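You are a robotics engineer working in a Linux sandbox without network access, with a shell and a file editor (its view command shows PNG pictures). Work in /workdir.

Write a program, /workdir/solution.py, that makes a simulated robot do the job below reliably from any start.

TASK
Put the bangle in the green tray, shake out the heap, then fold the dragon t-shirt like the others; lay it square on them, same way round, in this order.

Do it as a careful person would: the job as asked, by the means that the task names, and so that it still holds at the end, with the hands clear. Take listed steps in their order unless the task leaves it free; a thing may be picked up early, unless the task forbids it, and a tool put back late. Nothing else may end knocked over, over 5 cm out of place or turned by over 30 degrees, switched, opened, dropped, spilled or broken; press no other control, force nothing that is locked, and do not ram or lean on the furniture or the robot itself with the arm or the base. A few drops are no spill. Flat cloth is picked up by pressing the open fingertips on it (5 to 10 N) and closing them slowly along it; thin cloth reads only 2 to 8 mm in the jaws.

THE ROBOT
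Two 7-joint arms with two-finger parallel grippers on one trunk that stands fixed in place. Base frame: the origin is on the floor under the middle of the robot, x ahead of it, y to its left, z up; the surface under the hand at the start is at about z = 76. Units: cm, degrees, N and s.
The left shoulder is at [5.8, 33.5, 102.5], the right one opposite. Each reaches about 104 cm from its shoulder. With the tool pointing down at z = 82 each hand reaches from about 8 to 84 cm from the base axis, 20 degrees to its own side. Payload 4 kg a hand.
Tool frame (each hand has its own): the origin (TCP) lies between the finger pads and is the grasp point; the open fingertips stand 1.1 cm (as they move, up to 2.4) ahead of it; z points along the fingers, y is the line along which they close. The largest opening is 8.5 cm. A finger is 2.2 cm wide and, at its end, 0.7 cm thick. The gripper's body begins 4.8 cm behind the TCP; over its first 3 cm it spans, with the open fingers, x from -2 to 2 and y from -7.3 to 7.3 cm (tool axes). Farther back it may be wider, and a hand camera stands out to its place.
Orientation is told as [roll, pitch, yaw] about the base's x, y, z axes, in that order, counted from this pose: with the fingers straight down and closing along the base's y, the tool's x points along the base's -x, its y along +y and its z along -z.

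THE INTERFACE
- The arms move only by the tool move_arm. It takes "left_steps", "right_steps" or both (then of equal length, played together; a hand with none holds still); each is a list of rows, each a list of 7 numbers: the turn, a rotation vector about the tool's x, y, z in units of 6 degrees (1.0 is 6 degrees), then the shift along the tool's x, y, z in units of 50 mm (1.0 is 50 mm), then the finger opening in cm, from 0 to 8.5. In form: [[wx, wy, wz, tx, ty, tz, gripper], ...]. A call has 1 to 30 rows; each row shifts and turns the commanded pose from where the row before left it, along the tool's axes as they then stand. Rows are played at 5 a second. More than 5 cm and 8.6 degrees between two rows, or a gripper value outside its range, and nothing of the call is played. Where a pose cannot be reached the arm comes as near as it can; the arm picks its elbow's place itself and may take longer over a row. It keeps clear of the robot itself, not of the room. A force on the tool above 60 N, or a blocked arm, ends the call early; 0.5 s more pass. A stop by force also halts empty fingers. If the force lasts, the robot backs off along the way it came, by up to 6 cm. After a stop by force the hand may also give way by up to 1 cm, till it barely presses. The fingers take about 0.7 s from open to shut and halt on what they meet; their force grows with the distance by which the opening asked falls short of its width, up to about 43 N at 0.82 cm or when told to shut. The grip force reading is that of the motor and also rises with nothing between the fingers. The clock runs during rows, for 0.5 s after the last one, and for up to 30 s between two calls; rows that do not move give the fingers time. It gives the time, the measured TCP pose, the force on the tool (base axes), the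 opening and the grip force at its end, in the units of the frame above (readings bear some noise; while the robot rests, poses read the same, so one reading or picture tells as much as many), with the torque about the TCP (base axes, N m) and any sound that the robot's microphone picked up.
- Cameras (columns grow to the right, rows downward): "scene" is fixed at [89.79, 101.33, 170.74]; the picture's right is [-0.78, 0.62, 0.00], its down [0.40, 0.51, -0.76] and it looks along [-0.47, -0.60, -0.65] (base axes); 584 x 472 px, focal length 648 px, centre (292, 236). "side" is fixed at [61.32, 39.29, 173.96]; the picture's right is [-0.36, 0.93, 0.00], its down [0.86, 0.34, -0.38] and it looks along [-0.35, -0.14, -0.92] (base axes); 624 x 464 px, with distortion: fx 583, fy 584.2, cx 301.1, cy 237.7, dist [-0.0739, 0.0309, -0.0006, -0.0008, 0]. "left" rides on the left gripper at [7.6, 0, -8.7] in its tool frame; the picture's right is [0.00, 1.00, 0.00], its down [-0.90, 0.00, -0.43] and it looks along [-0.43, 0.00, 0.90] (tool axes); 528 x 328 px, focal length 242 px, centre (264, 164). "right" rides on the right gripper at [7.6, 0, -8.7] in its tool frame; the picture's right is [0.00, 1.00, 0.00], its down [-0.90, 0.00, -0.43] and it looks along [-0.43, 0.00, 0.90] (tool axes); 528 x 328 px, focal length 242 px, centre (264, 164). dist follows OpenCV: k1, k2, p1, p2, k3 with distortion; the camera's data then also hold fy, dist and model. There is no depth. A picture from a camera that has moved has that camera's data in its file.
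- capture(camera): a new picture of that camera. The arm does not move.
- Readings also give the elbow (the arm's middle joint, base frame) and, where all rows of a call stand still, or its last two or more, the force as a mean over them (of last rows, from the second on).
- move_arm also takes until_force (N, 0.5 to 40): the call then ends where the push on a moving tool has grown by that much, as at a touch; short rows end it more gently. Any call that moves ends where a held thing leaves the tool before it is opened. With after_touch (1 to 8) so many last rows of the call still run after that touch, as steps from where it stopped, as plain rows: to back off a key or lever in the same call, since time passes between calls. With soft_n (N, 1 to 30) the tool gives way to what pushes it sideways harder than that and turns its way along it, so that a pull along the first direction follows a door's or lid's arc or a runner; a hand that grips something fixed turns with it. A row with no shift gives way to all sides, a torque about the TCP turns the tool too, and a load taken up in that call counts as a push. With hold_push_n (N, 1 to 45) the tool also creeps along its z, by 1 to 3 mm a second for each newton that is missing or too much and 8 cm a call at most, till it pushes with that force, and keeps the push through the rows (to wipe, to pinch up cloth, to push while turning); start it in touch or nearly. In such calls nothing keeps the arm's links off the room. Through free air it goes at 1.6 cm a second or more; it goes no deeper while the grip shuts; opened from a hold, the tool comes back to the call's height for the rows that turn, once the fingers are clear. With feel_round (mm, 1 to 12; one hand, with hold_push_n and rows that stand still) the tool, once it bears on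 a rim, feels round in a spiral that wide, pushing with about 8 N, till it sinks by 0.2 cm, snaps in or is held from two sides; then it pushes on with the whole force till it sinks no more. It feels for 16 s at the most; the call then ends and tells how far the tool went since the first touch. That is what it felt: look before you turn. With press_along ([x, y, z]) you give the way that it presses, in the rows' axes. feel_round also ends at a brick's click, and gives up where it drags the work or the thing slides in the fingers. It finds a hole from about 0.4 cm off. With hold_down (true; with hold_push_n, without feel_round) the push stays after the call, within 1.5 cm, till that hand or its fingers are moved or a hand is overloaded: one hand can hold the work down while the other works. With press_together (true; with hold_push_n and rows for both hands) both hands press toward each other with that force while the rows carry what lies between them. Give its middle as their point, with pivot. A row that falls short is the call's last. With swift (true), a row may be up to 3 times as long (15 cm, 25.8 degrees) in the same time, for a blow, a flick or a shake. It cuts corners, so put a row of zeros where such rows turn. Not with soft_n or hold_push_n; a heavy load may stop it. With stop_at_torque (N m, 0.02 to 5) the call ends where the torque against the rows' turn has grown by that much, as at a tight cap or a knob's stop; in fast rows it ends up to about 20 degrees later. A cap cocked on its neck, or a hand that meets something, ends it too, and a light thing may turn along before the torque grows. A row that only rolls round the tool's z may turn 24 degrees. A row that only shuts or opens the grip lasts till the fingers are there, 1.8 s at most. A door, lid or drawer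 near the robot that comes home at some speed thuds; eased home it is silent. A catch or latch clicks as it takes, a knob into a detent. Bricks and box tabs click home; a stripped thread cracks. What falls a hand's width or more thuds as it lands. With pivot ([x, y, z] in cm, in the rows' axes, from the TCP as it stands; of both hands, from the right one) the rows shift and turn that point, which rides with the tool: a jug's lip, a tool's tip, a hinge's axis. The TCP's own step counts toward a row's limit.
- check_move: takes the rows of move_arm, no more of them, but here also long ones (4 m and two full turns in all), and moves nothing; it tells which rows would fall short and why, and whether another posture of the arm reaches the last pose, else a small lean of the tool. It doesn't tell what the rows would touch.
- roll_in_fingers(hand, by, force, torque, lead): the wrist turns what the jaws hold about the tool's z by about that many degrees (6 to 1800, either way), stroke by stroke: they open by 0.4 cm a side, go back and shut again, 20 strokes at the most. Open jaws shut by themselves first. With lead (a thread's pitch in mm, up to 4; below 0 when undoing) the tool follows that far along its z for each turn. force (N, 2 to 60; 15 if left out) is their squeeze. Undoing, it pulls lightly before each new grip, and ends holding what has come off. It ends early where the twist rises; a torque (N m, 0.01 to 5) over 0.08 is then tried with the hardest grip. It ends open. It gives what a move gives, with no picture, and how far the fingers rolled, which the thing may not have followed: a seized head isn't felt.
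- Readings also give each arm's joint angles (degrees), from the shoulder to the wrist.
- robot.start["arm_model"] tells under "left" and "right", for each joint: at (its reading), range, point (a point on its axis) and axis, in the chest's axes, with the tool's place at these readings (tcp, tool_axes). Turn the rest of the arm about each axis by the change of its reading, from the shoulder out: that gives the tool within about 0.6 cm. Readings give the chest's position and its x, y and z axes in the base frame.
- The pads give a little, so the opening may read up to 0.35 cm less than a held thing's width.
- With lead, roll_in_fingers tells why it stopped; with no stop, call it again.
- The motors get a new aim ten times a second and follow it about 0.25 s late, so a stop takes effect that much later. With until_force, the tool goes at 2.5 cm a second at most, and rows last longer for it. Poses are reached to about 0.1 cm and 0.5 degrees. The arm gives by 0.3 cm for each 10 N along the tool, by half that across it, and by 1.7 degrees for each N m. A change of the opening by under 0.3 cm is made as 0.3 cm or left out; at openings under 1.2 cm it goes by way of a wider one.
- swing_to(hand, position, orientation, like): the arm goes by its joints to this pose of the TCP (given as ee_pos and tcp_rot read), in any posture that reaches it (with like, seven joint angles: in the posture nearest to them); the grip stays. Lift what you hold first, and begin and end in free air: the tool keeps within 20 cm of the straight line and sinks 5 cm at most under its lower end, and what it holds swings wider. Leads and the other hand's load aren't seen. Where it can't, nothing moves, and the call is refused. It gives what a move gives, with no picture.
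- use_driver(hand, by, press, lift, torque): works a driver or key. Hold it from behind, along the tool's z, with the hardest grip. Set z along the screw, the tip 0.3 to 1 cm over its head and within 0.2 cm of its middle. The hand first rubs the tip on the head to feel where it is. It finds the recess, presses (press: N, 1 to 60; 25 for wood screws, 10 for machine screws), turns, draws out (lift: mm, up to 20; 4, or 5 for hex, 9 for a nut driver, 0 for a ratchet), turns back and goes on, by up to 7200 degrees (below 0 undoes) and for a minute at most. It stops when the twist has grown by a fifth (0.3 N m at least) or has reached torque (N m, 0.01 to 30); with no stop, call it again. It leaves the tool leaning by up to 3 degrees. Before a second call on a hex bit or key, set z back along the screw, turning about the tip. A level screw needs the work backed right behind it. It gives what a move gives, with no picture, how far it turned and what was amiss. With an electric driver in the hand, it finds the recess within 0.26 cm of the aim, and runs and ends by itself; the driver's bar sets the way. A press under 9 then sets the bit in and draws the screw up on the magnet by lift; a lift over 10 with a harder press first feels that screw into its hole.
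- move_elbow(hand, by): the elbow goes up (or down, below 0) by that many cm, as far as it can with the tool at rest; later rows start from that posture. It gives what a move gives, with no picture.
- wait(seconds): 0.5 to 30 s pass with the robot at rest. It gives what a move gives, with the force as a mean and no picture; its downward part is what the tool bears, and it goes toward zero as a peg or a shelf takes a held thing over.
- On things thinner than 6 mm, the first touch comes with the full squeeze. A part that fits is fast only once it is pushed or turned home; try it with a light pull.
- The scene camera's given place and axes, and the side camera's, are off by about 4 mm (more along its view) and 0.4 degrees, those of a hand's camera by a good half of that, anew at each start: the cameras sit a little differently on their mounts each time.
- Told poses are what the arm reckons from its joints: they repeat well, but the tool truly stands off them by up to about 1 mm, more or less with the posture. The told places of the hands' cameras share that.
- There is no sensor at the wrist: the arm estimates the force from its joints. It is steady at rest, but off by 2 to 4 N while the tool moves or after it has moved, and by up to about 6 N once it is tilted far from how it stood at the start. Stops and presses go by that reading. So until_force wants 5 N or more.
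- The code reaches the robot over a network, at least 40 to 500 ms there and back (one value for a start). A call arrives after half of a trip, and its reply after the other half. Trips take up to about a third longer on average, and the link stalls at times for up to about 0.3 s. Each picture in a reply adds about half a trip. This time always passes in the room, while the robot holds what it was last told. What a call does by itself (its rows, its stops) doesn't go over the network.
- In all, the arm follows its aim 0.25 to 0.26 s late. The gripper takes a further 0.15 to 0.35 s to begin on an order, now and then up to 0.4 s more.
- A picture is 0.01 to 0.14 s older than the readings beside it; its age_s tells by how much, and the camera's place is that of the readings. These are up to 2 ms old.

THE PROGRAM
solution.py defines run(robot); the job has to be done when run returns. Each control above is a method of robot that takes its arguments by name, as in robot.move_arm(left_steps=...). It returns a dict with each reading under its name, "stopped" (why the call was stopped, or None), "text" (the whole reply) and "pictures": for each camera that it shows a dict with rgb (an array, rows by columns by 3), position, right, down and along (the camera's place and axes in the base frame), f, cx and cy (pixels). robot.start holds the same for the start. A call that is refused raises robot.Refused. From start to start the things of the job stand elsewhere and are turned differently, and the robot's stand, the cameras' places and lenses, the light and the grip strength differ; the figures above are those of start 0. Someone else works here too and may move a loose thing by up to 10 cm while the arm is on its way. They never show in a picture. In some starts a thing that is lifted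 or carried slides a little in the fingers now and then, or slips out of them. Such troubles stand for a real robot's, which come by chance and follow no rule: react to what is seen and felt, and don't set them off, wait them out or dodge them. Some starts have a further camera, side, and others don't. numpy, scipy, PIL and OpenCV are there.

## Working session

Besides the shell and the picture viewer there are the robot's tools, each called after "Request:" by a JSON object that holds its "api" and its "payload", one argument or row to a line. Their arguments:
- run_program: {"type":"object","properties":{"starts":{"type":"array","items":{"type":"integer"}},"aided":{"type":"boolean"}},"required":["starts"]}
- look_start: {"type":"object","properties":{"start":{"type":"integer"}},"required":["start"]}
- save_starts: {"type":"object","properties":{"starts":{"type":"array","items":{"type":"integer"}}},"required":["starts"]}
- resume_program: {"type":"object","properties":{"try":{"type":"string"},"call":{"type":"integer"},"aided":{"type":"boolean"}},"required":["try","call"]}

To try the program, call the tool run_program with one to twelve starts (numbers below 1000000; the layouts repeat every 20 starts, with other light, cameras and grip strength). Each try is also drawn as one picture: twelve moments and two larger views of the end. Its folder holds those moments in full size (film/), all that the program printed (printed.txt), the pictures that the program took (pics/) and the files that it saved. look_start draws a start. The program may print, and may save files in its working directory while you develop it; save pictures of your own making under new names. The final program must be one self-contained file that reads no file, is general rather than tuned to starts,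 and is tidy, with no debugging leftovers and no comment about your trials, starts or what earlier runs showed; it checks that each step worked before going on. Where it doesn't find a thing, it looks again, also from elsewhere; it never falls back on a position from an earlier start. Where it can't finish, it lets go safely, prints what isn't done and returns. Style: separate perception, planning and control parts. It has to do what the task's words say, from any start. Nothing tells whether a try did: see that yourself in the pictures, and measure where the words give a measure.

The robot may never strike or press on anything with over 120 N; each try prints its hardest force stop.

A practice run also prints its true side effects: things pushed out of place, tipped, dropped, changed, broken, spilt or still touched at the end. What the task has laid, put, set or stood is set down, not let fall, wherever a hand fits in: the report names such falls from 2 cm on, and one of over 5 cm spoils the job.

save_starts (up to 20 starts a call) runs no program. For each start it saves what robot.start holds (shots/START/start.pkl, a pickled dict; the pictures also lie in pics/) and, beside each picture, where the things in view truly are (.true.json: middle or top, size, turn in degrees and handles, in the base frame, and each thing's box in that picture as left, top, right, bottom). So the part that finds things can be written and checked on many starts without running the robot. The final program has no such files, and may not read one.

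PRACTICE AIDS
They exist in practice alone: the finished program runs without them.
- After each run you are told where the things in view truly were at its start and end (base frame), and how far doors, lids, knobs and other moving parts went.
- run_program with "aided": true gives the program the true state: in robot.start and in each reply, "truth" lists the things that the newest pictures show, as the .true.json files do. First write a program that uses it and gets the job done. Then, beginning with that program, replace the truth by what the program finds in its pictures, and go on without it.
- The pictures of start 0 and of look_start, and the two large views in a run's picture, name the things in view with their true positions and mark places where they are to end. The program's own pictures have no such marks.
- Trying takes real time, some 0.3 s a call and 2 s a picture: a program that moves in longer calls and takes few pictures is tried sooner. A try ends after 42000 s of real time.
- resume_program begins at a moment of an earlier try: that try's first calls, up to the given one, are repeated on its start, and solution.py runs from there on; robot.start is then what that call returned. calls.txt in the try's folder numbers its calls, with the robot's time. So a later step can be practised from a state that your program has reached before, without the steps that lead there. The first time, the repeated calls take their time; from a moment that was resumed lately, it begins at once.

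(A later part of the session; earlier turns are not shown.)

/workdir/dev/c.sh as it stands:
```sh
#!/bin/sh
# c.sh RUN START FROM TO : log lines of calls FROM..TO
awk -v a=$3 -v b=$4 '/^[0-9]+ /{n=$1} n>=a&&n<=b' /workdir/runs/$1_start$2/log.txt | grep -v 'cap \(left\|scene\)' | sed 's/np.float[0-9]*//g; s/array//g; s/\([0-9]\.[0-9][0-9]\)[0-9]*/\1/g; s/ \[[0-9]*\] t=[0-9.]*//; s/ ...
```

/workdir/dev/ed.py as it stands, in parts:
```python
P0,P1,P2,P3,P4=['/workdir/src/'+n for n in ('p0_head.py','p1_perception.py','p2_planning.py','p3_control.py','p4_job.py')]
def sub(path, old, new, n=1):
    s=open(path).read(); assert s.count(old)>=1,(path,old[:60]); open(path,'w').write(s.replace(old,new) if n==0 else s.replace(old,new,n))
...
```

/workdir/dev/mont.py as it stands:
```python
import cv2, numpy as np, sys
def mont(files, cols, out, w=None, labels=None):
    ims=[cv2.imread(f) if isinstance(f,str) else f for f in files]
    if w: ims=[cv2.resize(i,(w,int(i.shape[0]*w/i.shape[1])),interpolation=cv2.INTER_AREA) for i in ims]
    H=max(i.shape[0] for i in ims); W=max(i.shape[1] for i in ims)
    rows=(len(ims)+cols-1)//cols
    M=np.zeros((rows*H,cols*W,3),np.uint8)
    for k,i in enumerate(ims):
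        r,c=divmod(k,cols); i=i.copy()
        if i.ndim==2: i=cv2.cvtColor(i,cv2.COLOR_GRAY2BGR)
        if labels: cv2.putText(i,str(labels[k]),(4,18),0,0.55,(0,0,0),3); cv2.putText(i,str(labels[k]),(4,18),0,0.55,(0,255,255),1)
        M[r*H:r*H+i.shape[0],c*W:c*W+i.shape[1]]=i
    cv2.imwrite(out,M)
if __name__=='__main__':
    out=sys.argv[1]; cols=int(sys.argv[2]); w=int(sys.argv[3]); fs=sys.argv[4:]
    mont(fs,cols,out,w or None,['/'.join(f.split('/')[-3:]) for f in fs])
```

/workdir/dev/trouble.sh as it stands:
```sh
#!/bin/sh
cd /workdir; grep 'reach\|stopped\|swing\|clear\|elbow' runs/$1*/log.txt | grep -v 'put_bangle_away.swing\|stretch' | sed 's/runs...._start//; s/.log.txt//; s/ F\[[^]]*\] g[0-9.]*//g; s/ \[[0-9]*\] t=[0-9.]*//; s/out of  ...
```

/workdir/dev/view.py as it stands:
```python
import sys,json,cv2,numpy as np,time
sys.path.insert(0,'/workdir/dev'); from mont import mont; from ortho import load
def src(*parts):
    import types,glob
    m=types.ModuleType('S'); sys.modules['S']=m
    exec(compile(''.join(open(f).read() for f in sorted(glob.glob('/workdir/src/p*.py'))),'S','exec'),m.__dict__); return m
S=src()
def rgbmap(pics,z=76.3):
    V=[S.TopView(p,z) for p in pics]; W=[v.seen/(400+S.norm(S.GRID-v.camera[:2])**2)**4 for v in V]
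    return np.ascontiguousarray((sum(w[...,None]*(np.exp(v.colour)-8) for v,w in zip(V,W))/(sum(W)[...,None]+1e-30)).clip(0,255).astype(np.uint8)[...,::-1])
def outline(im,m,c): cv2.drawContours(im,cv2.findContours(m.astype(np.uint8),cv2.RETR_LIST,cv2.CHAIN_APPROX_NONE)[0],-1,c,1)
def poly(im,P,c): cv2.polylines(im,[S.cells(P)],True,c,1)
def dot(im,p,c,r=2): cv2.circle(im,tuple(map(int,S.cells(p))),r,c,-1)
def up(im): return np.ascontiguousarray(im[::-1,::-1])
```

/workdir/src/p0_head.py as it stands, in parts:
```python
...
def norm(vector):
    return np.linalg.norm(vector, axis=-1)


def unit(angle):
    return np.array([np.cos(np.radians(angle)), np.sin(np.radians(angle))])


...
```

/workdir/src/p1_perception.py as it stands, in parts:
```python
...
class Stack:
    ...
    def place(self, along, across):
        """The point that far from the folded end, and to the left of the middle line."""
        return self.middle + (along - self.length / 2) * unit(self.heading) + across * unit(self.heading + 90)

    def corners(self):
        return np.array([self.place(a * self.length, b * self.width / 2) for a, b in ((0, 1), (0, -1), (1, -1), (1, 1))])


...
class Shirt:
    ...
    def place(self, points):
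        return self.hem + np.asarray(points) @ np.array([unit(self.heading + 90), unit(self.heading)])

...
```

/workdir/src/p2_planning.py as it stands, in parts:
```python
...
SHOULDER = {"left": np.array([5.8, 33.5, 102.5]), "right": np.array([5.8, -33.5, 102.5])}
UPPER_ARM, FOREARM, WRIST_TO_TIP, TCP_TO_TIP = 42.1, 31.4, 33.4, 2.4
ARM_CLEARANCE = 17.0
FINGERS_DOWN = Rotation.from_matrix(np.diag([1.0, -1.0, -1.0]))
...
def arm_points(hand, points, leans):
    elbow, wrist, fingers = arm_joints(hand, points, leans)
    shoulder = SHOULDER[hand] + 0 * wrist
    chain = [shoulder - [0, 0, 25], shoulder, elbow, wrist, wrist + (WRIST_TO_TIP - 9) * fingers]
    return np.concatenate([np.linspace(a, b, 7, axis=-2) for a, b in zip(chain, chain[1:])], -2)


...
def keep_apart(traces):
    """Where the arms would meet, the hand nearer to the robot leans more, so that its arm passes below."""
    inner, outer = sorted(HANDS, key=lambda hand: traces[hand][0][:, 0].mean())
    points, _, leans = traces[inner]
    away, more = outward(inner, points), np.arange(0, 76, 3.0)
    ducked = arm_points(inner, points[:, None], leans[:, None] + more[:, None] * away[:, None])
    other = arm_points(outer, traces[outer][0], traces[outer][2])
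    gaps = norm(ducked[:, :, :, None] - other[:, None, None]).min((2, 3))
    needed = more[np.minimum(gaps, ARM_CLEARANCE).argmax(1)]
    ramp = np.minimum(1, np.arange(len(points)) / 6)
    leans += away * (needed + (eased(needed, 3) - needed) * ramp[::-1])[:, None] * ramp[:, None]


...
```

```bash
cd /workdir && cat src/p4_job.py dev/hooks.py dev/dry.py dev/build.sh; W=700 dev/trouble.sh 010; W=900 dev/c.sh 010 1 158 168
```

```text
# ------------------------------------------------------------------- the job

LOOKOUT = {"left": viewpoint(60, 36, 148), "right": viewpoint(56, -7, 145)}
RIGHT_ASIDE = over((60, -46), 34, 0)


class Job:
    def __init__(self, robot):
        self.arms = Arms(robot)
        self.tray = self.table = self.room = self.pile = None

    def look_from(self, pose):
        """A picture of the right hand's camera, taken with the left arm at its lookout."""
        poses = {"left": LOOKOUT["left"], "right": pose}
        with suppress(Mishap):
            self.uncross()
            self.arms.move({hand: [poses[hand]] for hand in HANDS}, WIDE_OPEN, speed=50)
        for hand in HANDS:
            if norm(self.arms.pose(hand).point - poses[hand].point) > 2:
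                self.arms.swing(hand, poses[hand])
            self.arms.raise_elbow(hand)
        return self.arms.picture("right")

    def uncross(self):
        left, right = (self.arms.pose(hand).point for hand in HANDS)
        if left[1] - right[1] < 20:
            self.arms.move({"left": [over((max(left[0], 40), max(left[1] + 15, 15)), 22)],
                            "right": [over((max(right[0], 58), min(right[1], -5)), 30)]}, speed=50)

    def look(self):
        right = self.look_from(LOOKOUT["right"])
        return [self.arms.picture("left"), right]

    def see_shirt(self):
        return self.table.shirt(self.look())

    def search(self, finder, name, near=None):
        """Looks for a small thing from close by, if its place is roughly known, then from farther off."""
        views = [] if near is None else [Pose(np.array([*near, TABLE + height]), 0) for height in (12, 32)]
        for pose in views + [viewpoint(x, y, 140) for x, y in ((32, 42), (50, 30), (26, 60))]:
            self.arms.move({"left": [pose]}, WIDE_OPEN, speed=40)
            found = finder(self.arms.picture("left"))
            if found is not None:
                return found
        raise GiveUp(f"the {name} is not to be seen")

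    def put_bangle_away(self):
        for hand in ("right", "left"):
            self.arms.swing(hand, LOOKOUT[hand])
        tray = self.search(find_tray, "tray")
        bangle = self.search(find_bangle, "bangle")
        for _ in range(7):
            bangle = self.search(find_bangle, "bangle", bangle)
            if norm(bangle - tray.mean(0)) < 2.3:
                self.tray = tray
                return
            try:
                self.carry_bangle(bangle, tray)
            except Mishap:
                self.arms.release(["left"], opening=2)
            self.arms.move({"left": [self.arms.pose("left").moved(up=8)]})
            tray = self.search(find_tray, "tray")
            bangle = self.search(find_bangle, "bangle")
        raise GiveUp("the bangle would not go into the tray")

    def carry_bangle(self, bangle, tray):
        """Takes the bangle by its wall and sets it down in the middle of the tray."""
        arms = self.arms
        wall, yaw = bangle_grip(bangle, tray)
        arms.move({"left": [over(wall, 5, yaw)]}, 3.6, speed=40)
        arms.move({"left": [over(wall, 0.4)]}, until_force=8)
        if arms.pose("left").point[2] > TABLE + 1.2:
            raise Mishap("the fingers met something")
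        arms.set_fingers(["left"], 0)
        arms.move({"left": [over(wall, 4.2)]}, speed=10)
        for _ in range(6):
            picture, tip = arms.picture("left"), arms.pose("left").point
            bangle, tray = find_held_bangle(picture, tip), follow_tray(picture, tray)
            if bangle is None or not arms.holds("left"):
                break
            if norm(tray.mean(0) - bangle) < 1:
                arms.move({"left": [over(tip[:2] + tray.mean(0) - bangle, 1.0)]}, until_force=6)
                if arms.pose("left").point[2] < TABLE + 2.2:
                    arms.release(["left"], opening=1.8)
                    return
                arms.move({"left": [over(tip[:2], 4.2)]})
            else:
                arms.move({"left": [over(tip[:2] + tray.mean(0) - bangle, 4.2)]}, speed=15)
        arms.move({"left": [over(wall, 4.2)]})
        arms.move({"left": [over(wall, 0.4)]}, until_force=6)
        raise Mishap("the bangle could not be set down in the tray")

    def survey(self):
        self.table = Table(self.look())
        self.measure_pile(np.array([self.table.edge + 18, -40]))
        self.table.taken |= grown(filled(self.pile.corners(), self.tray), 1)
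        self.room = Room(self.table)
        self.arms.floor = self.room.floor

    def measure_pile(self, near):
        """Finds the pile and looks at it from straight above; gives that pose and its picture."""
        elsewhere = [near + step for step in ((12, 0), (0, 20), (0, -15))]
        for _ in range(6):
            pose = pile_lookout(near)
            picture = self.look_from(pose)
            self.pile = find_pile(picture, near)
            if self.pile and np.all(np.abs(self.pile.middle - near) < (2, 12)):
                return pose, picture
            if not self.pile and not elsewhere:
                break
            near = self.pile.middle if self.pile else elsewhere.pop(0)
        raise GiveUp("the pile is not to be seen")

    def take_heap(self, sight):
        """Takes the top of the heap with the left hand, going deeper till the fingers catch cloth."""
        top = sight.inside(GRID[filled(hull(sight.cloth))].mean(0))
        yaw = bearing(top - SHOULDER["left"][:2])
        for height in (8, 4) if area(sight.cloth) < 1300 else ():
            self.arms.move({"left": [over(top, 18, yaw), over(top, height)], "right": [RIGHT_ASIDE] * 2}, WIDE_OPEN, speed=40)
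            self.arms.set_fingers(["left"], 0)
            if self.arms.holds("left"):
                return
        if not any(self.take_end(sight, sight.end(heading)) for heading in (90, 135, 45, 180, -135, -90, 0)):
            raise GiveUp("the shirt gives no hold")

    def take_end(self, sight, place):
        """Pinches a place at the cloth's rim with the left hand, if that can be done there."""
        grip = grip_pose("left", place, bearing(GRID[sight.cloth & (norm(GRID - place) < 10)].mean(0) - place))
        if grip is None or not self.room.is_clear(place):
            return False
        self.arms.move({"left": [grip.moved(up=14)], "right": [RIGHT_ASIDE]}, 5, speed=45)
        self.arms.pinch({"left": grip}, 5)
        return True

    def draw_out(self):
        """Lifts what the left hand holds, shakes it and lays it in a line; gives the way the hand went."""
        line, start = self.room.for_line(), self.arms.pose("left").point[:2]
        top, end = line.place((0, -78)), line.place((0, 0))
        self.arms.move({"left": [over(start, 20), over(top, 82, -40)]}, speed=35)
        self.arms.shake(["left"], bearing(top - SHOULDER["left"][:2]), -16)
        self.arms.move({"left": [over(line.place((0, -35)), 35), over(end, 1, -40)]}, speed=30)
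        self.arms.release(["left"], opening=5)
        return line.heading

    def hang_up(self, grips, frame, middle, height, span, twist=0):
        """Pinches two places, hangs the shirt between the hands across a frame and shakes it; gives the span."""
        self.arms.pinch(grips)
        between = (grips["left"].point - grips["right"].point)[:2]
        turn, half = wrap(frame.heading + 90 - bearing(between)), min(span, norm(between)) / 2 - 4
        routes = {}
        for hand, side, more in zip(HANDS, (1, -1), (twist, 0)):
            start, end = grips[hand].point[:2], frame.place(np.add(middle, (side * half, 0)))
            routes[hand] = [over(start + 0.15 * (end - start), 14), over(end, height, min(grips[hand].yaw + turn + more, 150))]
        self.arms.move(routes, speed=32)
        span = self.arms.stretch(span) - 1.5
        self.arms.move({hand: [over(frame.place(np.add(middle, (side * span / 2, 0))), height)] for hand, side in zip(HANDS, (1, -1))})
        self.arms.shake(HANDS, frame.heading, 12)
        return span

    def spread(self, sight, heading):
        """Lays the shirt out by the two ends of its line; gives the way the hands went."""
        ends = sight.end(heading), sight.end(heading + 180)
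        grips = grip_pair(ends, (heading, heading))
        if not grips or not all(map(self.room.is_clear, ends)) or norm(ends[0] - ends[1]) < 40:
            raise Mishap("the ends cannot be taken")
        frame = self.room.for_spread(77)
        back = hanging_room(frame, (36, -36), -52)
        span = self.hang_up(grips, frame, (0, back), 56, 78)
        self.arms.move({hand: [over(frame.place((side * span / 2, ahead)), height) for ahead, height in ((back + 2, 48), (-10, 7), (0, 1))]
                        for hand, side in zip(HANDS, (1, -1))})
        self.arms.release(HANDS, opening=5)
        return frame.heading

    def lay_by_side(self, grips, twist):
        """Hangs the shirt up by one side and draws it out flat, away from the robot."""
        shirt = self.room.for_shirt(self.pile.width)
        frame = Shirt(shirt.place((0, 58)), shirt.heading + 90)
        back = hanging_room(frame, (55, 0), -40)
        span = self.hang_up(grips, frame, (27, back), 65, 58.5, twist)
        routes = {hand: [] for hand in HANDS}
        for left, right, height in ((-36, -31, 58), (-30, -16, 42), (6, 12, 13), (20, 25, 1)):
            left, right = max(left, back + 2), max(right, back + 2)
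            routes["left"].append(over(frame.place((np.sqrt(span ** 2 - (right - left) ** 2), left)), height))
            routes["right"].append(over(frame.place((0, right)), height))
        self.arms.move(routes)
        self.arms.release(HANDS)
        return frame.heading

    def put_down(self):
        """Lays whatever the hands still hold on the free table and lets go."""
        holding = [hand for hand in HANDS if self.arms.holds(hand)]
        with suppress(Mishap):
            if self.room and any(self.arms.pose(hand).point[2] > TABLE + 9 for hand in holding):
                frame = self.room.for_spread(60)
                places = {hand: frame.place((side * 15, -15)) for hand, side in zip(HANDS, (1, -1))}
                self.arms.move({hand: [over(places[hand], self.arms.pose(hand).point[2] - TABLE), over(places[hand], 3)]
                                if hand in holding else [over(SHOULDER[hand][:2] + [40, 0], 40)] * 2 for hand in HANDS})
        with suppress(Mishap):
            self.arms.release(HANDS)

    def open_out(self):
        """Shakes and lays the shirt till it lies open and face down, ready for its first fold."""
        heading, last = None, "heap"
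        for attempt in range(16):
            sight = self.see_shirt()
            shirt = ShirtFit(sight).best() if last != "line" and area(sight.cloth) > 1500 else None
            known = shirt is not None and shirt.misfit < 0.16
            if known and ready_to_fold(shirt, sight, self.room, self.pile.width, attempt):
                return shirt, sight
            side = known and side_holds(shirt, sight, self.room)
            ends = [free_hold(shirt, sight, HEM_HOLD * [u, 1]) for u in (1, -1)] if known else []
            ends = [place for place in ends if place is not None] + ([] if last == "heap" else [sight.end(heading + 180)])
            try:
                if side:
                    heading, last = self.lay_by_side(*side), "laid"
                elif last == "line":
                    heading, last = self.spread(sight, heading), "laid"
                elif any(self.take_end(sight, place) for place in ends):
                    heading, last = self.draw_out(), "line"
                else:
                    self.take_heap(sight)
                    heading, last = self.draw_out(), "laid"
            except Mishap:
                self.put_down()
                last = "heap"
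        raise GiveUp("the shirt would not lie flat")

    def fold_side(self, shirt, sight, side, crease):
        plan = crease is not None and side_fold(shirt, sight, self.room, side, crease)
        if not plan:
            raise Mishap("a side cannot be folded as it lies")
        grips, routes, inward = plan
        self.arms.pinch(grips)
        self.arms.move(routes, speed=18)
        self.arms.check_hold(HANDS)
        self.arms.release(HANDS, 2 * [4 * inward])
        return self.see_shirt()

    def fold_sides(self, shirt, sight):
        """Turns both sides in; gives the long strip."""
        sight = self.fold_side(shirt, sight, 1, far_crease(shirt, sight, self.pile.width))
        sight = self.fold_side(shirt, sight, -1, near_crease(shirt, sight, self.pile.width))
        strip = box_round(opened(sight.cloth, 2), shirt.heading)
        if abs(flaws(strip, sight, SHIRT_LENGTH, self.pile.width)["width"]) > 6:
            raise Mishap("the strip is not neat")
        return strip, sight

    def corner_grips(self, stack, sight, along, inset, yaws, turns=(0, 0)):
        """Grips on the two corners at one end of a stack, with the left hand nearer to the robot."""
        places = sorted((sight.inside(stack.place(along, side * (stack.width / 2 - inset)), 1.5) for side in (1, -1)), key=lambda p: p[0])
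        grips = grip_pair(places, yaws, turns)
        if not grips:
            raise Mishap("a corner is out of reach")
        return grips

    def carry(self, grips, stack, way, speed, turns=(0, 0)):
        """Takes two held corners through stations on a stack's middle line: (along, height, share of the wrists' turns)."""
        between = (grips["left"].point - grips["right"].point)[:2]
        turn = wrap(stack.heading + 90 - bearing(between))
        self.arms.move({hand: [grips[hand].moved(up=4)] + [over(stack.place(along, side * norm(between) / 2), height,
                                                                grips[hand].yaw + turn + share * more) for along, height, share in way]
                        for hand, side, more in zip(HANDS, (1, -1), turns)}, speed=speed)
        self.arms.check_hold(HANDS)

    def fold_across(self, strip, sight):
        """Lifts the strip by its shoulders and lays it back over its own lower end.

        The wrists turn the corners outward on the way, so that the collar does not curl over."""
        packet, turns = self.room.for_packet(strip, self.pile), (90, -90)
        grips = self.corner_grips(strip, sight, strip.length - COLLAR_INSET[1], COLLAR_INSET[0],
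                                  (strip.heading + 45, strip.heading + 135), turns)
        self.arms.pinch(grips, thickness=0.3)
        top = packet.length - COLLAR_INSET[1] - 1
        self.carry(grips, packet, [(22, 38, 0), (10, 50, 0), (0, top + 2, 0.2), (0.55 * top, 0.6 * top, 0.7), (top, 1.3, 1)], 20, turns)
        self.arms.release(HANDS, [5 * unit(packet.heading + side * 45) for side in (1, -1)])
        sight = self.see_shirt()
        packet = box_round(opened(sight.cloth, 2), packet.heading)
        flaws(packet, sight, self.pile.length, self.pile.width)
        return packet, sight

    def lay_on_pile(self, packet, sight):
        """Draws the packet onto the pile by its folded end."""
        lookout, picture = self.measure_pile(self.pile.middle)
        backdrop = Backdrop(TopView(picture, PILE_TOP + 0.7), self.table.edge, grown(sight.cloth, 5))
        grips = self.corner_grips(packet, sight, 2.3, CORNER_INSET, (packet.heading, packet.heading + 90))
        self.arms.pinch(grips, thickness=0.6)
        height = PILE_TOP - TABLE
        self.carry(grips, self.pile, [(self.pile.length, height + 7, 0), (12, height + 4, 0), (2.3, height + 1, 0)], 14)
        self.arms.release(HANDS)
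        sight = find_shirt([backdrop], [self.look_from(lookout)], backdrop.view.seen)
        flaws(box_round(opened(sight.cloth, 2), self.pile.heading), sight, self.pile.length, self.pile.width)

    def fold_shirt(self):
        self.survey()
        for _ in range(3):
            try:
                strip, sight = self.fold_sides(*self.open_out())
                self.lay_on_pile(*self.fold_across(strip, sight))
                return
            except Mishap:
                self.put_down()
        raise GiveUp("the folds would not come out neatly")


def run(robot):
    job = Job(robot)
    steps = [("the bangle is not in the tray", job.put_bangle_away), ("the t-shirt is not folded on the pile", job.fold_shirt)]
    for done, (_, step) in enumerate(steps):
        try:
            step()
        except (GiveUp, Mishap, robot.Refused) as reason:
            job.put_down()
            print(f"Not done ({reason}):", "; ".join(text for text, _ in steps[done:]))
            return


# ======== DEV HOOKS (not part of the final program)
import json as _json, time as _time, sys as _sys, traceback as _tb
CAP = 100 * 60
class _Cut(BaseException): pass
def _L(*a):
    with open('log.txt', 'a') as f: print(*a, file=f)
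def _tag():
    f = _sys._getframe(2); names = []
    while f:
        if type(f.f_locals.get('self')).__name__ in ('Job', 'Arms') and f.f_code.co_name not in ('play', 'picture', 'move', 'fold_shirt', 'look', 'look_from', '<genexpr>', 'see_shirt', 'see_stack', '<listcomp>'): names.append(f.f_code.co_name)
        f = f.f_back
    return '.'.join(names[::-1])
class _Robot:
    def __init__(s, r): s.r = r; s.start = r.start; s.Refused = r.Refused; s.t0 = _time.time(); s.n = 0; s.meta = {}; s.t = 0; s.t1 = None; s.last = {}
    def note(s, r, tag, n=''):
        s.n += 1; s.last = r; dt = r['time_s'] - s.t; s.t = r['time_s']
        _L(f"{s.n} [{_time.time()-s.t0:.0f}] t={s.t:.1f} +{dt:.1f} {tag} {n}", *[f"{h[0]}{np.round(r[h+'_ee_pos'],1).tolist()} F{np.round(r[h+'_force']).astype(int).tolist()} g{r[h+'_finger_gap']} q{np.round(r[h+'_joint angles']).astype(int).tolist()}".replace(', ', ',') for h in HANDS], r['stopped'] or '', *[l for l in r['text'].split('\n') if not l.startswith(('left_', 'right_', 'time_s', 'chest')) and 'allow a turn' not in l])
        return r
    def move_arm(s, **k):
        tag = _tag(); r = s.note(s.r.move_arm(**k), tag, len(k.get('left_steps') or k.get('right_steps')))
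        if tag.endswith(EXTRA):
            for cam in ('scene', 'left', 'right'): s.save(cam, 'x.' + tag)
        return r
    def swing_to(s, **k): return s.note(s.r.swing_to(**k), _tag())
    def move_elbow(s, **k): return s.note(s.r.move_elbow(**k), _tag())
    def wait(s, **k): return s.note(s.r.wait(**k), _tag())
    def __getattr__(s, n): return getattr(s.r, n)
    def save(s, cam, tag):
        r = s.r.capture(camera=cam); s.n += 1
        _L(f"{s.n} cap {cam} {tag}", *[(t['own_corners'], t['lies_open']) for t in r.get('truth', []) if 'dragon' in t['name'] and cam == 'right'])
        p = dict(r['pictures'][cam]); cv2.imwrite(f'c{s.n:03d}_{cam}_{tag}.png', p.pop('rgb')[..., ::-1])
        s.meta[s.n] = dict(cam=cam, tag=tag, pic=p, truth=r.get('truth'), t=s.t)
        _json.dump(s.meta, open('meta.json', 'w'), default=lambda a: a.tolist()); return r
    def capture(s, camera):
        tag = _tag(); r = s.save(camera, tag)
        if tag == 'open_out' and camera == 'left' and _time.time() - s.t0 > CAP: raise _Cut()
        return r
EXTRA = ('lay_by_side.hang_up.shake', 'carry', 'fold_side', 'fold_side.release', 'fold_across.release', 'lay_on_pile.release')
def _logged(owner, name):
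    f = getattr(owner, name) if owner else globals()[name]
    def g(*a, **k):
        r = f(*a, **k)
        with np.printoptions(precision=1, suppress=True, legacy='1.25'): _L('  >', name, ' '.join(str({k: round(float(v), 1) for k, v in r.items()} if name == 'flaws' else r).split())[:400])
        return r
    setattr(owner, name, g) if owner else globals().__setitem__(name, g)
for _o, _n in ((ShirtFit, 'best'), (Room, 'best_frame'), (None, 'side_holds'), (None, 'box_round'), (None, 'flaws'), (None, 'far_crease'), (None, 'near_crease'), (None, 'find_pile'), (None, 'find_bangle'), (None, 'follow_tray')): _logged(_o, _n)
Mishap.__init__ = lambda s, *a: (_L('  ! Mishap', *a), Exception.__init__(s, *a))[1]
_run = run
def run(robot):
    if robot.start['left_ee_pos'][0] * 100 % 2 > 0.5 and robot.start['left_ee_pos'][0] * 100 % 2 < 1.5: UPPER_HOLD[-1] = SLEEVE_HOLD; _L('  # tip')
    try: _run(_Robot(robot))
    except _Cut: print('cut')
    except Exception: _L(_tb.format_exc()); print(_tb.format_exc()[-300:])


def _dry(job):
    import sys, types
    S = types.SimpleNamespace(**globals()); A = job.arms
    def sight(*polys):
        m = filled(*[p for p in polys if len(p)]); return Sight(m, m & False, m | True)
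    job.survey(); T, R, pile = job.table, job.room, job.pile
    job.take_heap(job.see_shirt()); A.move({'left': [A.pose('left').moved(up=55), over((45, 100), 50), over((45, 105), 6)]}, speed=45); A.release(['left'], opening=8)
    Arms.holds = lambda s, h: s.opening[h] == 0
    job.look(); g = sight(R.for_line().place([(3, 1), (15, -45), (3, -76), (-3, -76), (-15, -45), (-3, 1)])); hd = R.for_line().heading
    job.take_end(g, g.end(hd + 180)); job.draw_out(); job.look(); job.spread(g, hd); job.look()
    f = R.for_spread(77); sh = Shirt(np.zeros(2), f.heading - 138, -48); sh.crease = np.array([-24, 0]) @ unit(sh.flap); sh.hem = f.place((39, 0)) - sh.place((-24, 0))
    g = sight(*sh.parts())
    if job.take_end(g, f.place((-37, 0))): job.draw_out(); job.look()
    else: _L('  # far corner out of reach')
    job.lay_by_side(*side_holds(sh, g, R)); job.look()
    sh = R.for_shirt(pile.width); sh.crease = 26; sh.face_up = True; g = sight(*sh.parts()); job.lay_by_side(*side_holds(sh, g, R)); job.look()
    half = Shirt(sh.hem, sh.heading, 0, pile.width / 2); st = Stack(sh.place((0, 33.3)), sh.heading, 66.7, pile.width); pk = R.for_packet(st, pile)
    seen = [sight(*half.parts()), sight(st.corners()), sight(pk.corners())]
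    job.see_shirt = lambda: (job.look(), seen.pop(0))[1]
    r = job.fold_across(*job.fold_sides(sh, g))
    globals()['find_shirt'] = lambda *a: sight(pile.corners())
    job.lay_on_pile(*r); job.look()
Job.fold_shirt = _dry
#!/bin/sh
cd /workdir; if [ "$1" = final ]; then cat src/p*.py > solution.py; else cat src/p*.py dev/hooks.py $1 > solution.py; fi; python3 -c "import ast;ast.parse(open('solution.py').read())"; wc -l solution.py
1:29 +1.2 survey.measure_pile.raise_elbow  l[56,36,136] q[-9,17,-10,32,3,102,2] r[39,-43,122] q[-83,13,-60,70,-14,103,110]  right hand row 1
1:159 +0.8 lay_on_pile.measure_pile.raise_elbow  l[56,36,136] q[3,17,17,32,-11,103,7] r[38,-49,122] q[-80,13,-46,67,-14,103,121]  right hand row 1
1:164 +7.2 lay_on_pile.carry 23 l[27,-51,90] q[53,96,-54,65,36,-66,48] r[51,-52,86] q[-6,38,28,92,-21,56,43] stopped in row 21 (left hand): the arm was blocked; the commanded pose is now the measured one left hand row 21 (row 21: the arm would meet the robot's body; short by 1.8 cm and 3.0 degrees) the left forearm leant on something, up to 53 N stops so far: 1 stopped in row 21 (left hand): the arm was blocked; the commanded pose is now the measured one
1:  ! Mishap stopped in row 21 (left hand): the arm was blocked; the commanded pose is now the measured one
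18:44 +1.4 draw_out 13 l[48,-18,88] q[45,59,-18,43,15,80,47] r[59,-45,112] q[-9,36,12,41,-7,104,17] stopped in row 3 (left hand): the held thing left the tool; the commanded pose is now the measured one stopped in row 3 (left hand): the held thing left the tool; the commanded pose is now the measured one
18:  ! Mishap stopped in row 3 (left hand): the held thing left the tool; the commanded pose is now the measured one
6:29 +2.4 survey.measure_pile.raise_elbow  l[56,36,136] q[-14,17,-19,32,7,102,0] r[39,-43,122] q[-62,9,-30,69,-21,106,116]  right hand row 1
6:44 +1.9 take_end.pinch 5 l[52,-10,78] q[38,60,-11,58,11,63,63] r[59,-46,112] q[-7,36,18,41,-11,104,19] stopped in row 4 (left hand): the held thing left the tool; the commanded pose is now the measured one stopped in row 4 (left hand): the held thing left the tool; the commanded pose is now the measured one
6:  ! Mishap stopped in row 4 (left hand): the held thing left the tool; the commanded pose is now the measured one
158 +3.6 lay_on_pile.measure_pile 6 l[56.8,36.0,136.8] F[0,3,-4] g8.52 r[38.8,-49.8,122.8] F[1,0,-1] g8.48 
159 +0.8 lay_on_pile.measure_pile.raise_elbow  l[56.8,36.0,136.8] F[-1,2,-4] g8.52 r[38.8,-49.9,122.7] F[0,-1,-1] g8.48  right hand out of reach,approached as far as the arm can: row 1
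160 cap right lay_on_pile.measure_pile ([[48.0,95.5,76.5],[45.6,97.5,77.2],[35.3,112.9,76.6],[50.0,90.3,76.1]],0.12)
  > box_round Stack(middle=([ 39.6,-47.1]),heading=91.98,length=34.84,width=27.94)
  > find_pile Stack(middle=([ 39.6,-47.1]),heading=91.98,length=36.04,width=28.34)
161 +4.2 lay_on_pile.pinch 11 l[32.3,-17.6,85.4] F[-1,0,-1] g4.52 r[56.2,-19.7,85.5] F[1,-2,-2] g4.49 
162 +1.4 lay_on_pile.pinch 4 l[32.3,-17.5,78.8] F[0,0,-2] g4.52 r[56.0,-19.7,78.6] F[0,-2,0] g4.49 
163 +3.2 lay_on_pile.pinch 5 l[32.4,-17.6,78.6] F[-1,0,-1] g0.0 r[56.0,-19.6,78.5] F[0,-1,-1] g0.0 
164 +7.2 lay_on_pile.carry 23 l[27.5,-51.6,90.0] F[2,0,0] g0.0 r[51.7,-52.7,86.4] F[0,-1,-1] g0.0 stopped in row 21 (left hand): the arm was blocked; the commanded pose is now the measured one left hand out of reach,approached as far as the arm can: row 21 (row 21: the arm would meet the robot's body; short by 1.8 cm and 3.0 degrees) the left forearm leant on something,up to 53 N stops so far: 1 stopped in row 21 (left hand): the arm was blocked; the commanded pose is now the measured one
167 cap right x.lay_on_pile.carry ([[48.0,95.5,76.5],[45.6,97.5,77.2],[35.3,112.9,76.6],[50.0,90.3,76.1]],0.12)
  ! Mishap stopped in row 21 (left hand): the arm was blocked; the commanded pose is now the measured one
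  > best_frame Shirt(hem=([81.,16.]),heading=10
168 +6.0 put_down 23 l[63.6,28.2,81.5] F[1,1,-2] g0.0 r[68.6,-1.1,81.5] F[0,-2,-1] g0.0  the left forearm leant on something,up to 6 N stops so far: 1
```

```bash
cd /workdir && ls runs/ | tail -8; ls runs/010_start1* | head -80
```

```text
009_start1
009_start12
009_start18
009_start6
010_start1
010_start12
010_start18
010_start6
runs/010_start1:
c004_left_put_bangle_away.search.png
c006_left_put_bangle_away.search.png
c008_left_put_bangle_away.search.png
c013_left_put_bangle_away.carry_bangle.png
c015_left_put_bangle_away.carry_bangle.png
c020_left_put_bangle_away.search.png
c022_left_put_bangle_away.search.png
c024_left_put_bangle_away.search.png
c026_right_survey.png
c027_left_survey.png
c030_right_survey.measure_pile.png
c032_right_.png
c033_left_.png
c039_right_.png
c040_left_.png
c050_right_.png
c051_left_.png
c062_right_.png
c063_left_.png
c073_right_.png
c074_left_.png
c082_scene_x.lay_by_side.hang_up.shake.png
c083_left_x.lay_by_side.hang_up.shake.png
c084_right_x.lay_by_side.hang_up.shake.png
c088_right_.png
c089_left_.png
c097_scene_x.lay_by_side.hang_up.shake.png
c098_left_x.lay_by_side.hang_up.shake.png
c099_right_x.lay_by_side.hang_up.shake.png
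c103_right_.png
c104_left_.png
c109_scene_x.fold_sides.fold_side.png
c110_left_x.fold_sides.fold_side.png
c111_right_x.fold_sides.fold_side.png
c113_scene_x.fold_sides.fold_side.release.png
c114_left_x.fold_sides.fold_side.release.png
c115_right_x.fold_sides.fold_side.release.png
c117_scene_x.fold_sides.fold_side.png
c118_left_x.fold_sides.fold_side.png
c119_right_x.fold_sides.fold_side.png
c120_right_fold_sides.fold_side.png
c121_left_fold_sides.fold_side.png
c126_scene_x.fold_sides.fold_side.png
c127_left_x.fold_sides.fold_side.png
c128_right_x.fold_sides.fold_side.png
c130_scene_x.fold_sides.fold_side.release.png
c131_left_x.fold_sides.fold_side.release.png
c132_right_x.fold_sides.fold_side.release.png
c134_scene_x.fold_sides.fold_side.png
c135_left_x.fold_sides.fold_side.png
c136_right_x.fold_sides.fold_side.png
c137_right_fold_sides.fold_side.png
c138_left_fold_sides.fold_side.png
c143_scene_x.fold_across.carry.png
c144_left_x.fold_across.carry.png
c145_right_x.fold_across.carry.png
c147_scene_x.fold_across.carry.png
c148_left_x.fold_across.carry.png
c149_right_x.fold_across.carry.png
c151_scene_x.fold_across.release.png
c152_left_x.fold_across.release.png
c153_right_x.fold_across.release.png
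c156_right_fold_across.png
c157_left_fold_across.png
c160_right_lay_on_pile.measure_pile.png
c165_scene_x.lay_on_pile.carry.png
c166_left_x.lay_on_pile.carry.png
c167_right_x.lay_on_pile.carry.png
calls.txt
film
film.png
log.txt
meta.json
pics
printed.txt
solution.py

runs/010_start12:
c004_left_put_bangle_away.search.png
```

```bash
cd /workdir/dev && python3 mont.py ../tmp/m.png 2 700 ../runs/010_start1/c165_scene* ../runs/010_start12/c1*_scene_x.lay_on_pile.carry.png ../runs/010_start1/c166* ../runs/010_start1/c167*; W=400 Q=1 ./c.sh 010 12 155 175
```

```text
156 cap right x.fold_across.release ([[39.5,111.2,79.5],[34.3,101.5,74.2],[36.1,94.5,75.4],[42.0,115.2,76.1]],0.14)
157 +2.8 fold_across.uncross 4 l[41.2,44.0,100.4] F[0,0,0] g3.48 q[-8,11,12,103,-3,67,-23] r[72.4,-5.3,108.4] F[-3,-1,-1] g3.48 q[31,48,31,32,-26,84,-62] 
158 +2.9 fold_across 5 l[56.9,35.9,136.7] F[0,-1,-1] g8.51 q[-3,17,3,31,-4,102,4] r[53.0,-7.0,133.7] F[-2,-1,-2] g8.51 q[50,23,31,31,-2,102,-24] 
159 cap right fold_across ([[39.5,111.2,79.5],[34.3,101.5,74.2],[36.1,94.5,75.4],[42.0,115.2,76.1]],0.14)
  > box_round Stack(middle=([56.7,11.9]),heading=87.66,length=36.47,width=28.62)
  > flaws {'length': 0.7,'width': 0.5,'collar': 0.4,'neck': 0.3,'edges': 0.3}
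161 +4.2 lay_on_pile.measure_pile 6 l[56.7,36.0,136.8] F[0,1,0] g8.51 q[-4,17,3,31,-4,103,4] r[54.5,-34.0,122.9] F[-1,0,-1] g8.51 q[-35,27,-36,48,-11,102,90] 
162 cap right lay_on_pile.measure_pile ([[39.5,111.2,79.5],[34.3,101.5,74.2],[36.1,94.5,75.4],[42.0,115.2,76.1]],0.14)
  > box_round Stack(middle=([ 54.5,-30.5]),heading=92.01,length=34.87,width=27.97)
  > find_pile Stack(middle=([ 54.5,-30.5]),heading=92.01,length=36.07,width=28.37)
163 +4.3 lay_on_pile.pinch 9 l[44.9,-2.9,85.2] F[0,1,1] g4.51 q[22,39,-21,95,3,40,52] r[67.6,-4.3,85.5] F[-1,1,-2] g4.51 q[30,62,17,40,-15,80,-21] 
164 +1.7 lay_on_pile.pinch 4 l[44.6,-3.1,78.7] F[1,0,1] g4.51 q[24,45,-20,98,5,31,51] r[67.6,-4.3,78.6] F[0,1,-2] g4.51 q[30,66,16,44,-15,71,-20] 
165 +3.1 lay_on_pile.pinch 5 l[44.7,-3.1,78.7] F[-1,1,0] g0.0 q[24,45,-20,98,5,31,51] r[67.6,-4.5,78.6] F[-1,0,-2] g0.0 q[30,65,16,45,-15,71,-20] 
166 +5.2 lay_on_pile.carry 18 l[42.9,-45.3,83.1] F[0,0,0] g0.0 q[63,65,-5,50,9,25,19] r[66.6,-45.7,83.5] F[-2,0,-1] g0.0 q[-6,53,14,63,-12,65,21] 
169 cap right x.lay_on_pile.carry ([[39.5,111.2,79.5],[34.3,101.5,74.2],[36.1,94.5,75.4],[42.0,115.2,76.1]],0.14)
170 +3.2 lay_on_pile.release 3 l[42.9,-45.3,89.1] F[0,1,0] g3.48 q[63,62,-6,47,8,32,19] r[66.6,-45.8,89.3] F[-1,0,0] g3.48 q[-6,50,14,59,-12,73,20] 
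173 cap right x.lay_on_pile.release ([[39.5,111.2,79.5],[34.3,101.5,74.2],[36.1,94.5,75.4],[42.0,115.2,76.1]],0.14)
174 +4.2 lay_on_pile.uncross 7 l[43.6,15.0,100.5] F[-1,1,-1] g3.48 q[20,18,-8,94,3,69,60] r[66.5,-45.7,108.4] F[0,1,-1] g3.48 q[-8,47,14,28,-11,104,17] 
175 +2.4 lay_on_pile 6 l[56.8,36.0,136.8] F[0,0,-2] g8.51 q[1,17,14,31,-9,103,6] r[54.6,-34.0,122.9] F[0,1,-2] g8.51 q[-36,27,-38,48,-10,102,89] 
```

View /workdir/tmp/m.png

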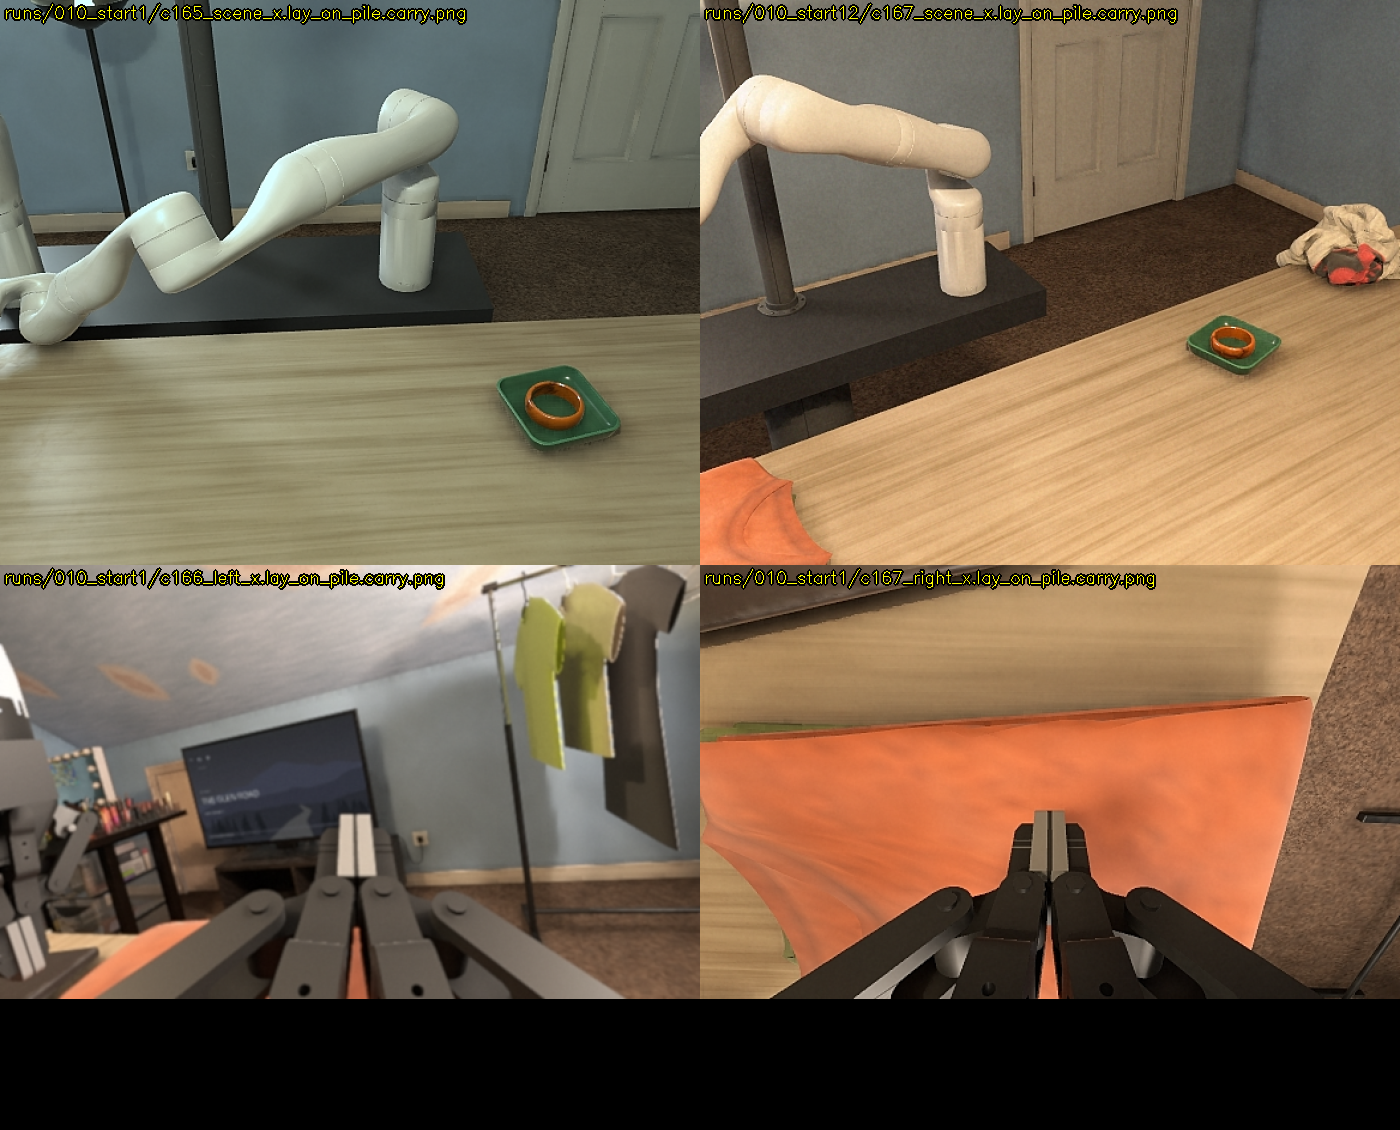

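```bash
cd /workdir/dev && cat ed.py mock.py mock_steps.py && cat > /tmp/e.py <<'EOF'
import sys; sys.path.insert(0,'/workdir/dev')
from ed import *
sub(P2, """    chain = [shoulder - [0, 0, 25], shoulder, elbow, wrist, wrist + (WRIST_TO_TIP - 9) * fingers]
""", """    chain = [0.7 * shoulder + 0.3 * elbow, elbow, wrist, wrist + (WRIST_TO_TIP - 9) * fingers]
""")
sub(P2, """    shoulder = SHOULDER[hand] + 0 * wrist
    chain = [0.7 * shoulder + 0.3 * elbow,""", """    chain = [0.7 * SHOULDER[hand] + 0.3 * elbow,""")
sub(P2, """    needed = more[np.minimum(gaps, ARM_CLEARANCE).argmax(1)]
""", """    too_flat = norm(leans)[:, None] + more > FLATTEST
    needed = more[np.where(too_flat, 0, np.minimum(gaps, ARM_CLEARANCE)).argmax(1)]
""")
sub(P2, "ARM_CLEARANCE = 17.0", "ARM_CLEARANCE, FLATTEST = 17.0, 100.0")
sub(P1, """    def corners(self):
        return np.array([self.place(a""", """    def locate(self, point):
        offset = point[:2] - self.place(0, 0)
        return np.array([offset @ unit(self.heading), offset @ unit(self.heading + 90)])

    def corners(self):
        return np.array([self.place(a""")
EOF
python3 /tmp/e.py
```

```text
P0,P1,P2,P3,P4=['/workdir/src/'+n for n in ('p0_head.py','p1_perception.py','p2_planning.py','p3_control.py','p4_job.py')]
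def sub(path, old, new, n=1):
    s=open(path).read(); assert s.count(old)>=1,(path,old[:60]); open(path,'w').write(s.replace(old,new) if n==0 else s.replace(old,new,n))
def between(path, a, b, new):
    s=open(path).read(); i=s.index(a); j=s.index(b,i) if b else len(s); open(path,'w').write(s[:i]+new+s[j:])
"""kinematic dry run: no cloth, catches code errors, unreachable rows and arms that come near each other"""
import sys,os; os.environ['OMP_NUM_THREADS']='1'; sys.path.insert(0,'/workdir/dev')
from ik import ik,K,to_rpy,rpy,Rot,pickle,json,np,HANDS,reach
from view import S,load
def tag():
    f=sys._getframe(2); names=[]
    while f:
        if type(f.f_locals.get('self')).__name__ in ('Job','Arms') and f.f_code.co_name not in ('play','move','fold_shirt'): names.append(f.f_code.co_name)
        f=f.f_back
    return '.'.join(names[::-1])
class Mock:
    class Refused(Exception): pass
    def __init__(s,n):
        s.start=pickle.load(open(f'/workdir/shots/{n}/start.pkl','rb')); s.out=[]
        s.q={h:np.array(s.start[h+'_joint angles']) for h in HANDS}; s.g={h:8.5 for h in HANDS}; s.t=0
    def read(s):
        r=dict(stopped=None,text='',time_s=s.t,pictures={})
        for h in HANDS:
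            p,R,P,_=K[h].fk(s.q[h]); r.update({h+'_ee_pos':p.round(2).tolist(),h+'_tcp_rot':to_rpy(R).round(1).tolist(),h+'_force':[0,0,0],h+'_finger_gap':max(s.g[h],.5),h+'_joint angles':s.q[h].round(1).tolist(),h+'_grip_force':0,h+'_elbow':P[3].tolist()})
        return r
    def pts(s,h):
        p,R,P,_=K[h].fk(s.q[h]); c=[P[0],P[1],P[3],P[5],p-6*R[:,2]]
        return np.vstack([np.linspace(a,b,9) for a,b in zip(c,c[1:])])
    def swing_to(s,hand,position,orientation,like):
        s.q[hand],e,a,_=reach(hand,position,rpy(*orientation),np.array(like,float)); s.t+=8; return s.read()
    def move_arm(s,left_steps=None,right_steps=None,swift=False,**kw):
        rows={h:r for h,r in zip(HANDS,(left_steps,right_steps)) if r}; n=len(next(iter(rows.values()))); assert n<=30
        st={h:list(K[h].fk(s.q[h])[:2]) for h in rows}; worst=(0,); gap=99
        for k in range(n):
            for h in rows:
                r=np.array(rows[h][k]); m=3 if swift else 1; p,R=st[h]
                assert np.linalg.norm(r[:3])*6<=8.6*m and np.linalg.norm(r[3:6])<=m and 0<=r[6]<=8.5,r
                p=p+R@r[3:6]*5; R=R@Rot.from_rotvec(r[:3]*6,degrees=True).as_matrix(); s.g[h]=r[6]; st[h]=[p,R]
                s.q[h],e,a,_=ik(h,p,R,s.q[h],15)
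                if e>.5 or a>2: worst=max(worst,(float(round(e+a/4,1)),h[0],k,n,p.round().astype(int).tolist(),s.q[h].round().astype(int).tolist()))
            D=S.norm(s.pts('left')[:,None]-s.pts('right'))
            if D.min()<gap: gap=D.min(); i,j=np.unravel_index(D.argmin(),D.shape); where=f'row {k}/{n} links {i/9:.1f},{j/9:.1f} at {s.pts("left")[i].astype(int).tolist()} q{[s.q[h].astype(int).tolist()[:4] for h in HANDS]}'
        s.t+=n*.2+.7
        if worst[0]: s.out.append(f'  SHORT {tag()} {worst}')
        if gap<14: s.out.append(f'  NEAR {tag()} {gap:.1f} {where}')
        return s.read()
    def move_elbow(s,hand,by): return s.read()
    def wait(s,seconds): s.t+=seconds; return s.read()
    def capture(s,camera): s.t+=.3; return dict(pictures={camera:s.start['pictures'][camera]},stopped=None,text='')
def world(n):
    r=f'/workdir/runs/00{5+n//10}_start{n}'; P=load(r,'ref'); T=S.Table(P)
    tr={t['name']:t for p in P for t in p['meta']['truth']}
    T.taken&=S.norm(S.GRID-tr['bangle']['centre'][:2])>7; t=tr['bangle tray']; tray=S.Stack(np.array(t['top'][:2]),t['yaw'],15,15).corners()
    T.taken=S.opened(T.taken,1)|S.filled(tray); T.top=(S.GRID[...,0]<104)&(S.GRID[...,0]>T.edge)
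    return T,S.find_pile(load(r,'pile')[0],S.GRID[T.heap].mean(0)),np.array(tr['bangle']['centre'][:2]),tray
def sight(*polys):
    m=S.filled(*[p for p in polys if len(p)]); return S.Sight(m,m&False,m|True)
def main(n):
    m=Mock(n); job=S.Job(m); T,pile,b,tray=world(n); A=job.arms
    exec(open('/workdir/dev/mock_steps.py').read(),dict(globals(),**locals()))
    return f'{n} t={m.t:.0f}'+';'.join(m.out)+'\n'
def safe(n):
    try: return main(n)
    except Exception: import traceback; return f'{n} '+' '.join(traceback.format_exc()[-170:].split())+'\n'
if __name__=='__main__':
    from multiprocessing import Pool
    print(*Pool(os.cpu_count()).map(safe,[int(a) for a in sys.argv[1:]] or range(20)),sep='')
_p=A.pinch
def pinch(grips,*a,**k):
    _p(grips,*a,**k); t=tag()
    if os.environ.get('V'): m.out.append('\n   '+t[:12]+' '+' '.join('%s%s y%d l%s>%s'%(h[0],grips[h].point[:2].astype(int).tolist(),grips[h].yaw,grips[h].lean.astype(int).tolist(),A.pose(h).lean.astype(int).tolist()) for h in sorted(grips)))
    if max(S.norm(g.lean-A.pose(h).lean) for h,g in grips.items())>3: m.out.append(' LEAN '+t)
A.pinch=pinch
for h in HANDS: A.swing(h,S.LOOKOUT[h])
job.search(lambda p:1,'x'); job.search(lambda p:1,'x',b); S.follow_tray=lambda p,c:c; job.search(lambda p:1,'x'); job.look()
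job.table,job.room,job.pile=T,S.Room(T),pile; A.floor=job.room.floor; R=job.room
job.take_heap(sight(S.hull(T.heap))); hd=job.draw_out(); job.look()
g=sight(R.for_line().place([(3,1),(15,-45),(3,-76),(-3,-76),(-15,-45),(-3,1)]))
job.take_end(g,g.end(hd+180)); job.draw_out(); job.look(); job.spread(g,hd); job.look()
f=R.for_spread(77); sh=S.Shirt(np.zeros(2),f.heading-138,-48); sh.crease=np.array([-24,0])@S.unit(sh.flap); sh.hem=f.place((39,0))-sh.place((-24,0))
g=sight(*sh.parts()); hold=S.side_holds(sh,g,R)
if not hold: m.out.append('  no side hold')
else: job.lay_by_side(*hold); job.look()
sh=R.for_shirt(pile.width); sh.crease=26; sh.face_up=True; g=sight(*sh.parts()); job.lay_by_side(*S.side_holds(sh,g,R)); job.look()
sh.face_up=False; assert S.ready_to_fold(sh,g,R,28.2,0)
m.out.append('  head %d tilts %s'%(sh.heading,[int(S.norm(q.lean)) for q in S.side_fold(sh,g,R,1,S.far_crease(sh,g,28))[0].values()]))
half=S.Shirt(sh.hem,sh.heading,0,pile.width/2); st=S.Stack(sh.place((0,33.3)),sh.heading,66.7,pile.width); pk=R.for_packet(st,pile)
seen=[sight(*half.parts()),sight(st.corners()),sight(pk.corners())]
job.see_shirt=lambda:(job.look(),seen.pop(0))[1]
strip,g=job.fold_sides(sh,g); r=job.fold_across(strip,g)
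keep=S.find_pile,S.Backdrop,S.find_shirt
S.find_pile=lambda *a:pile; S.Backdrop=lambda *a:T.backdrops[0]; S.find_shirt=lambda *a:sight(pile.corners())
try: job.lay_on_pile(*r)
finally: S.find_pile,S.Backdrop,S.find_shirt=keep
```

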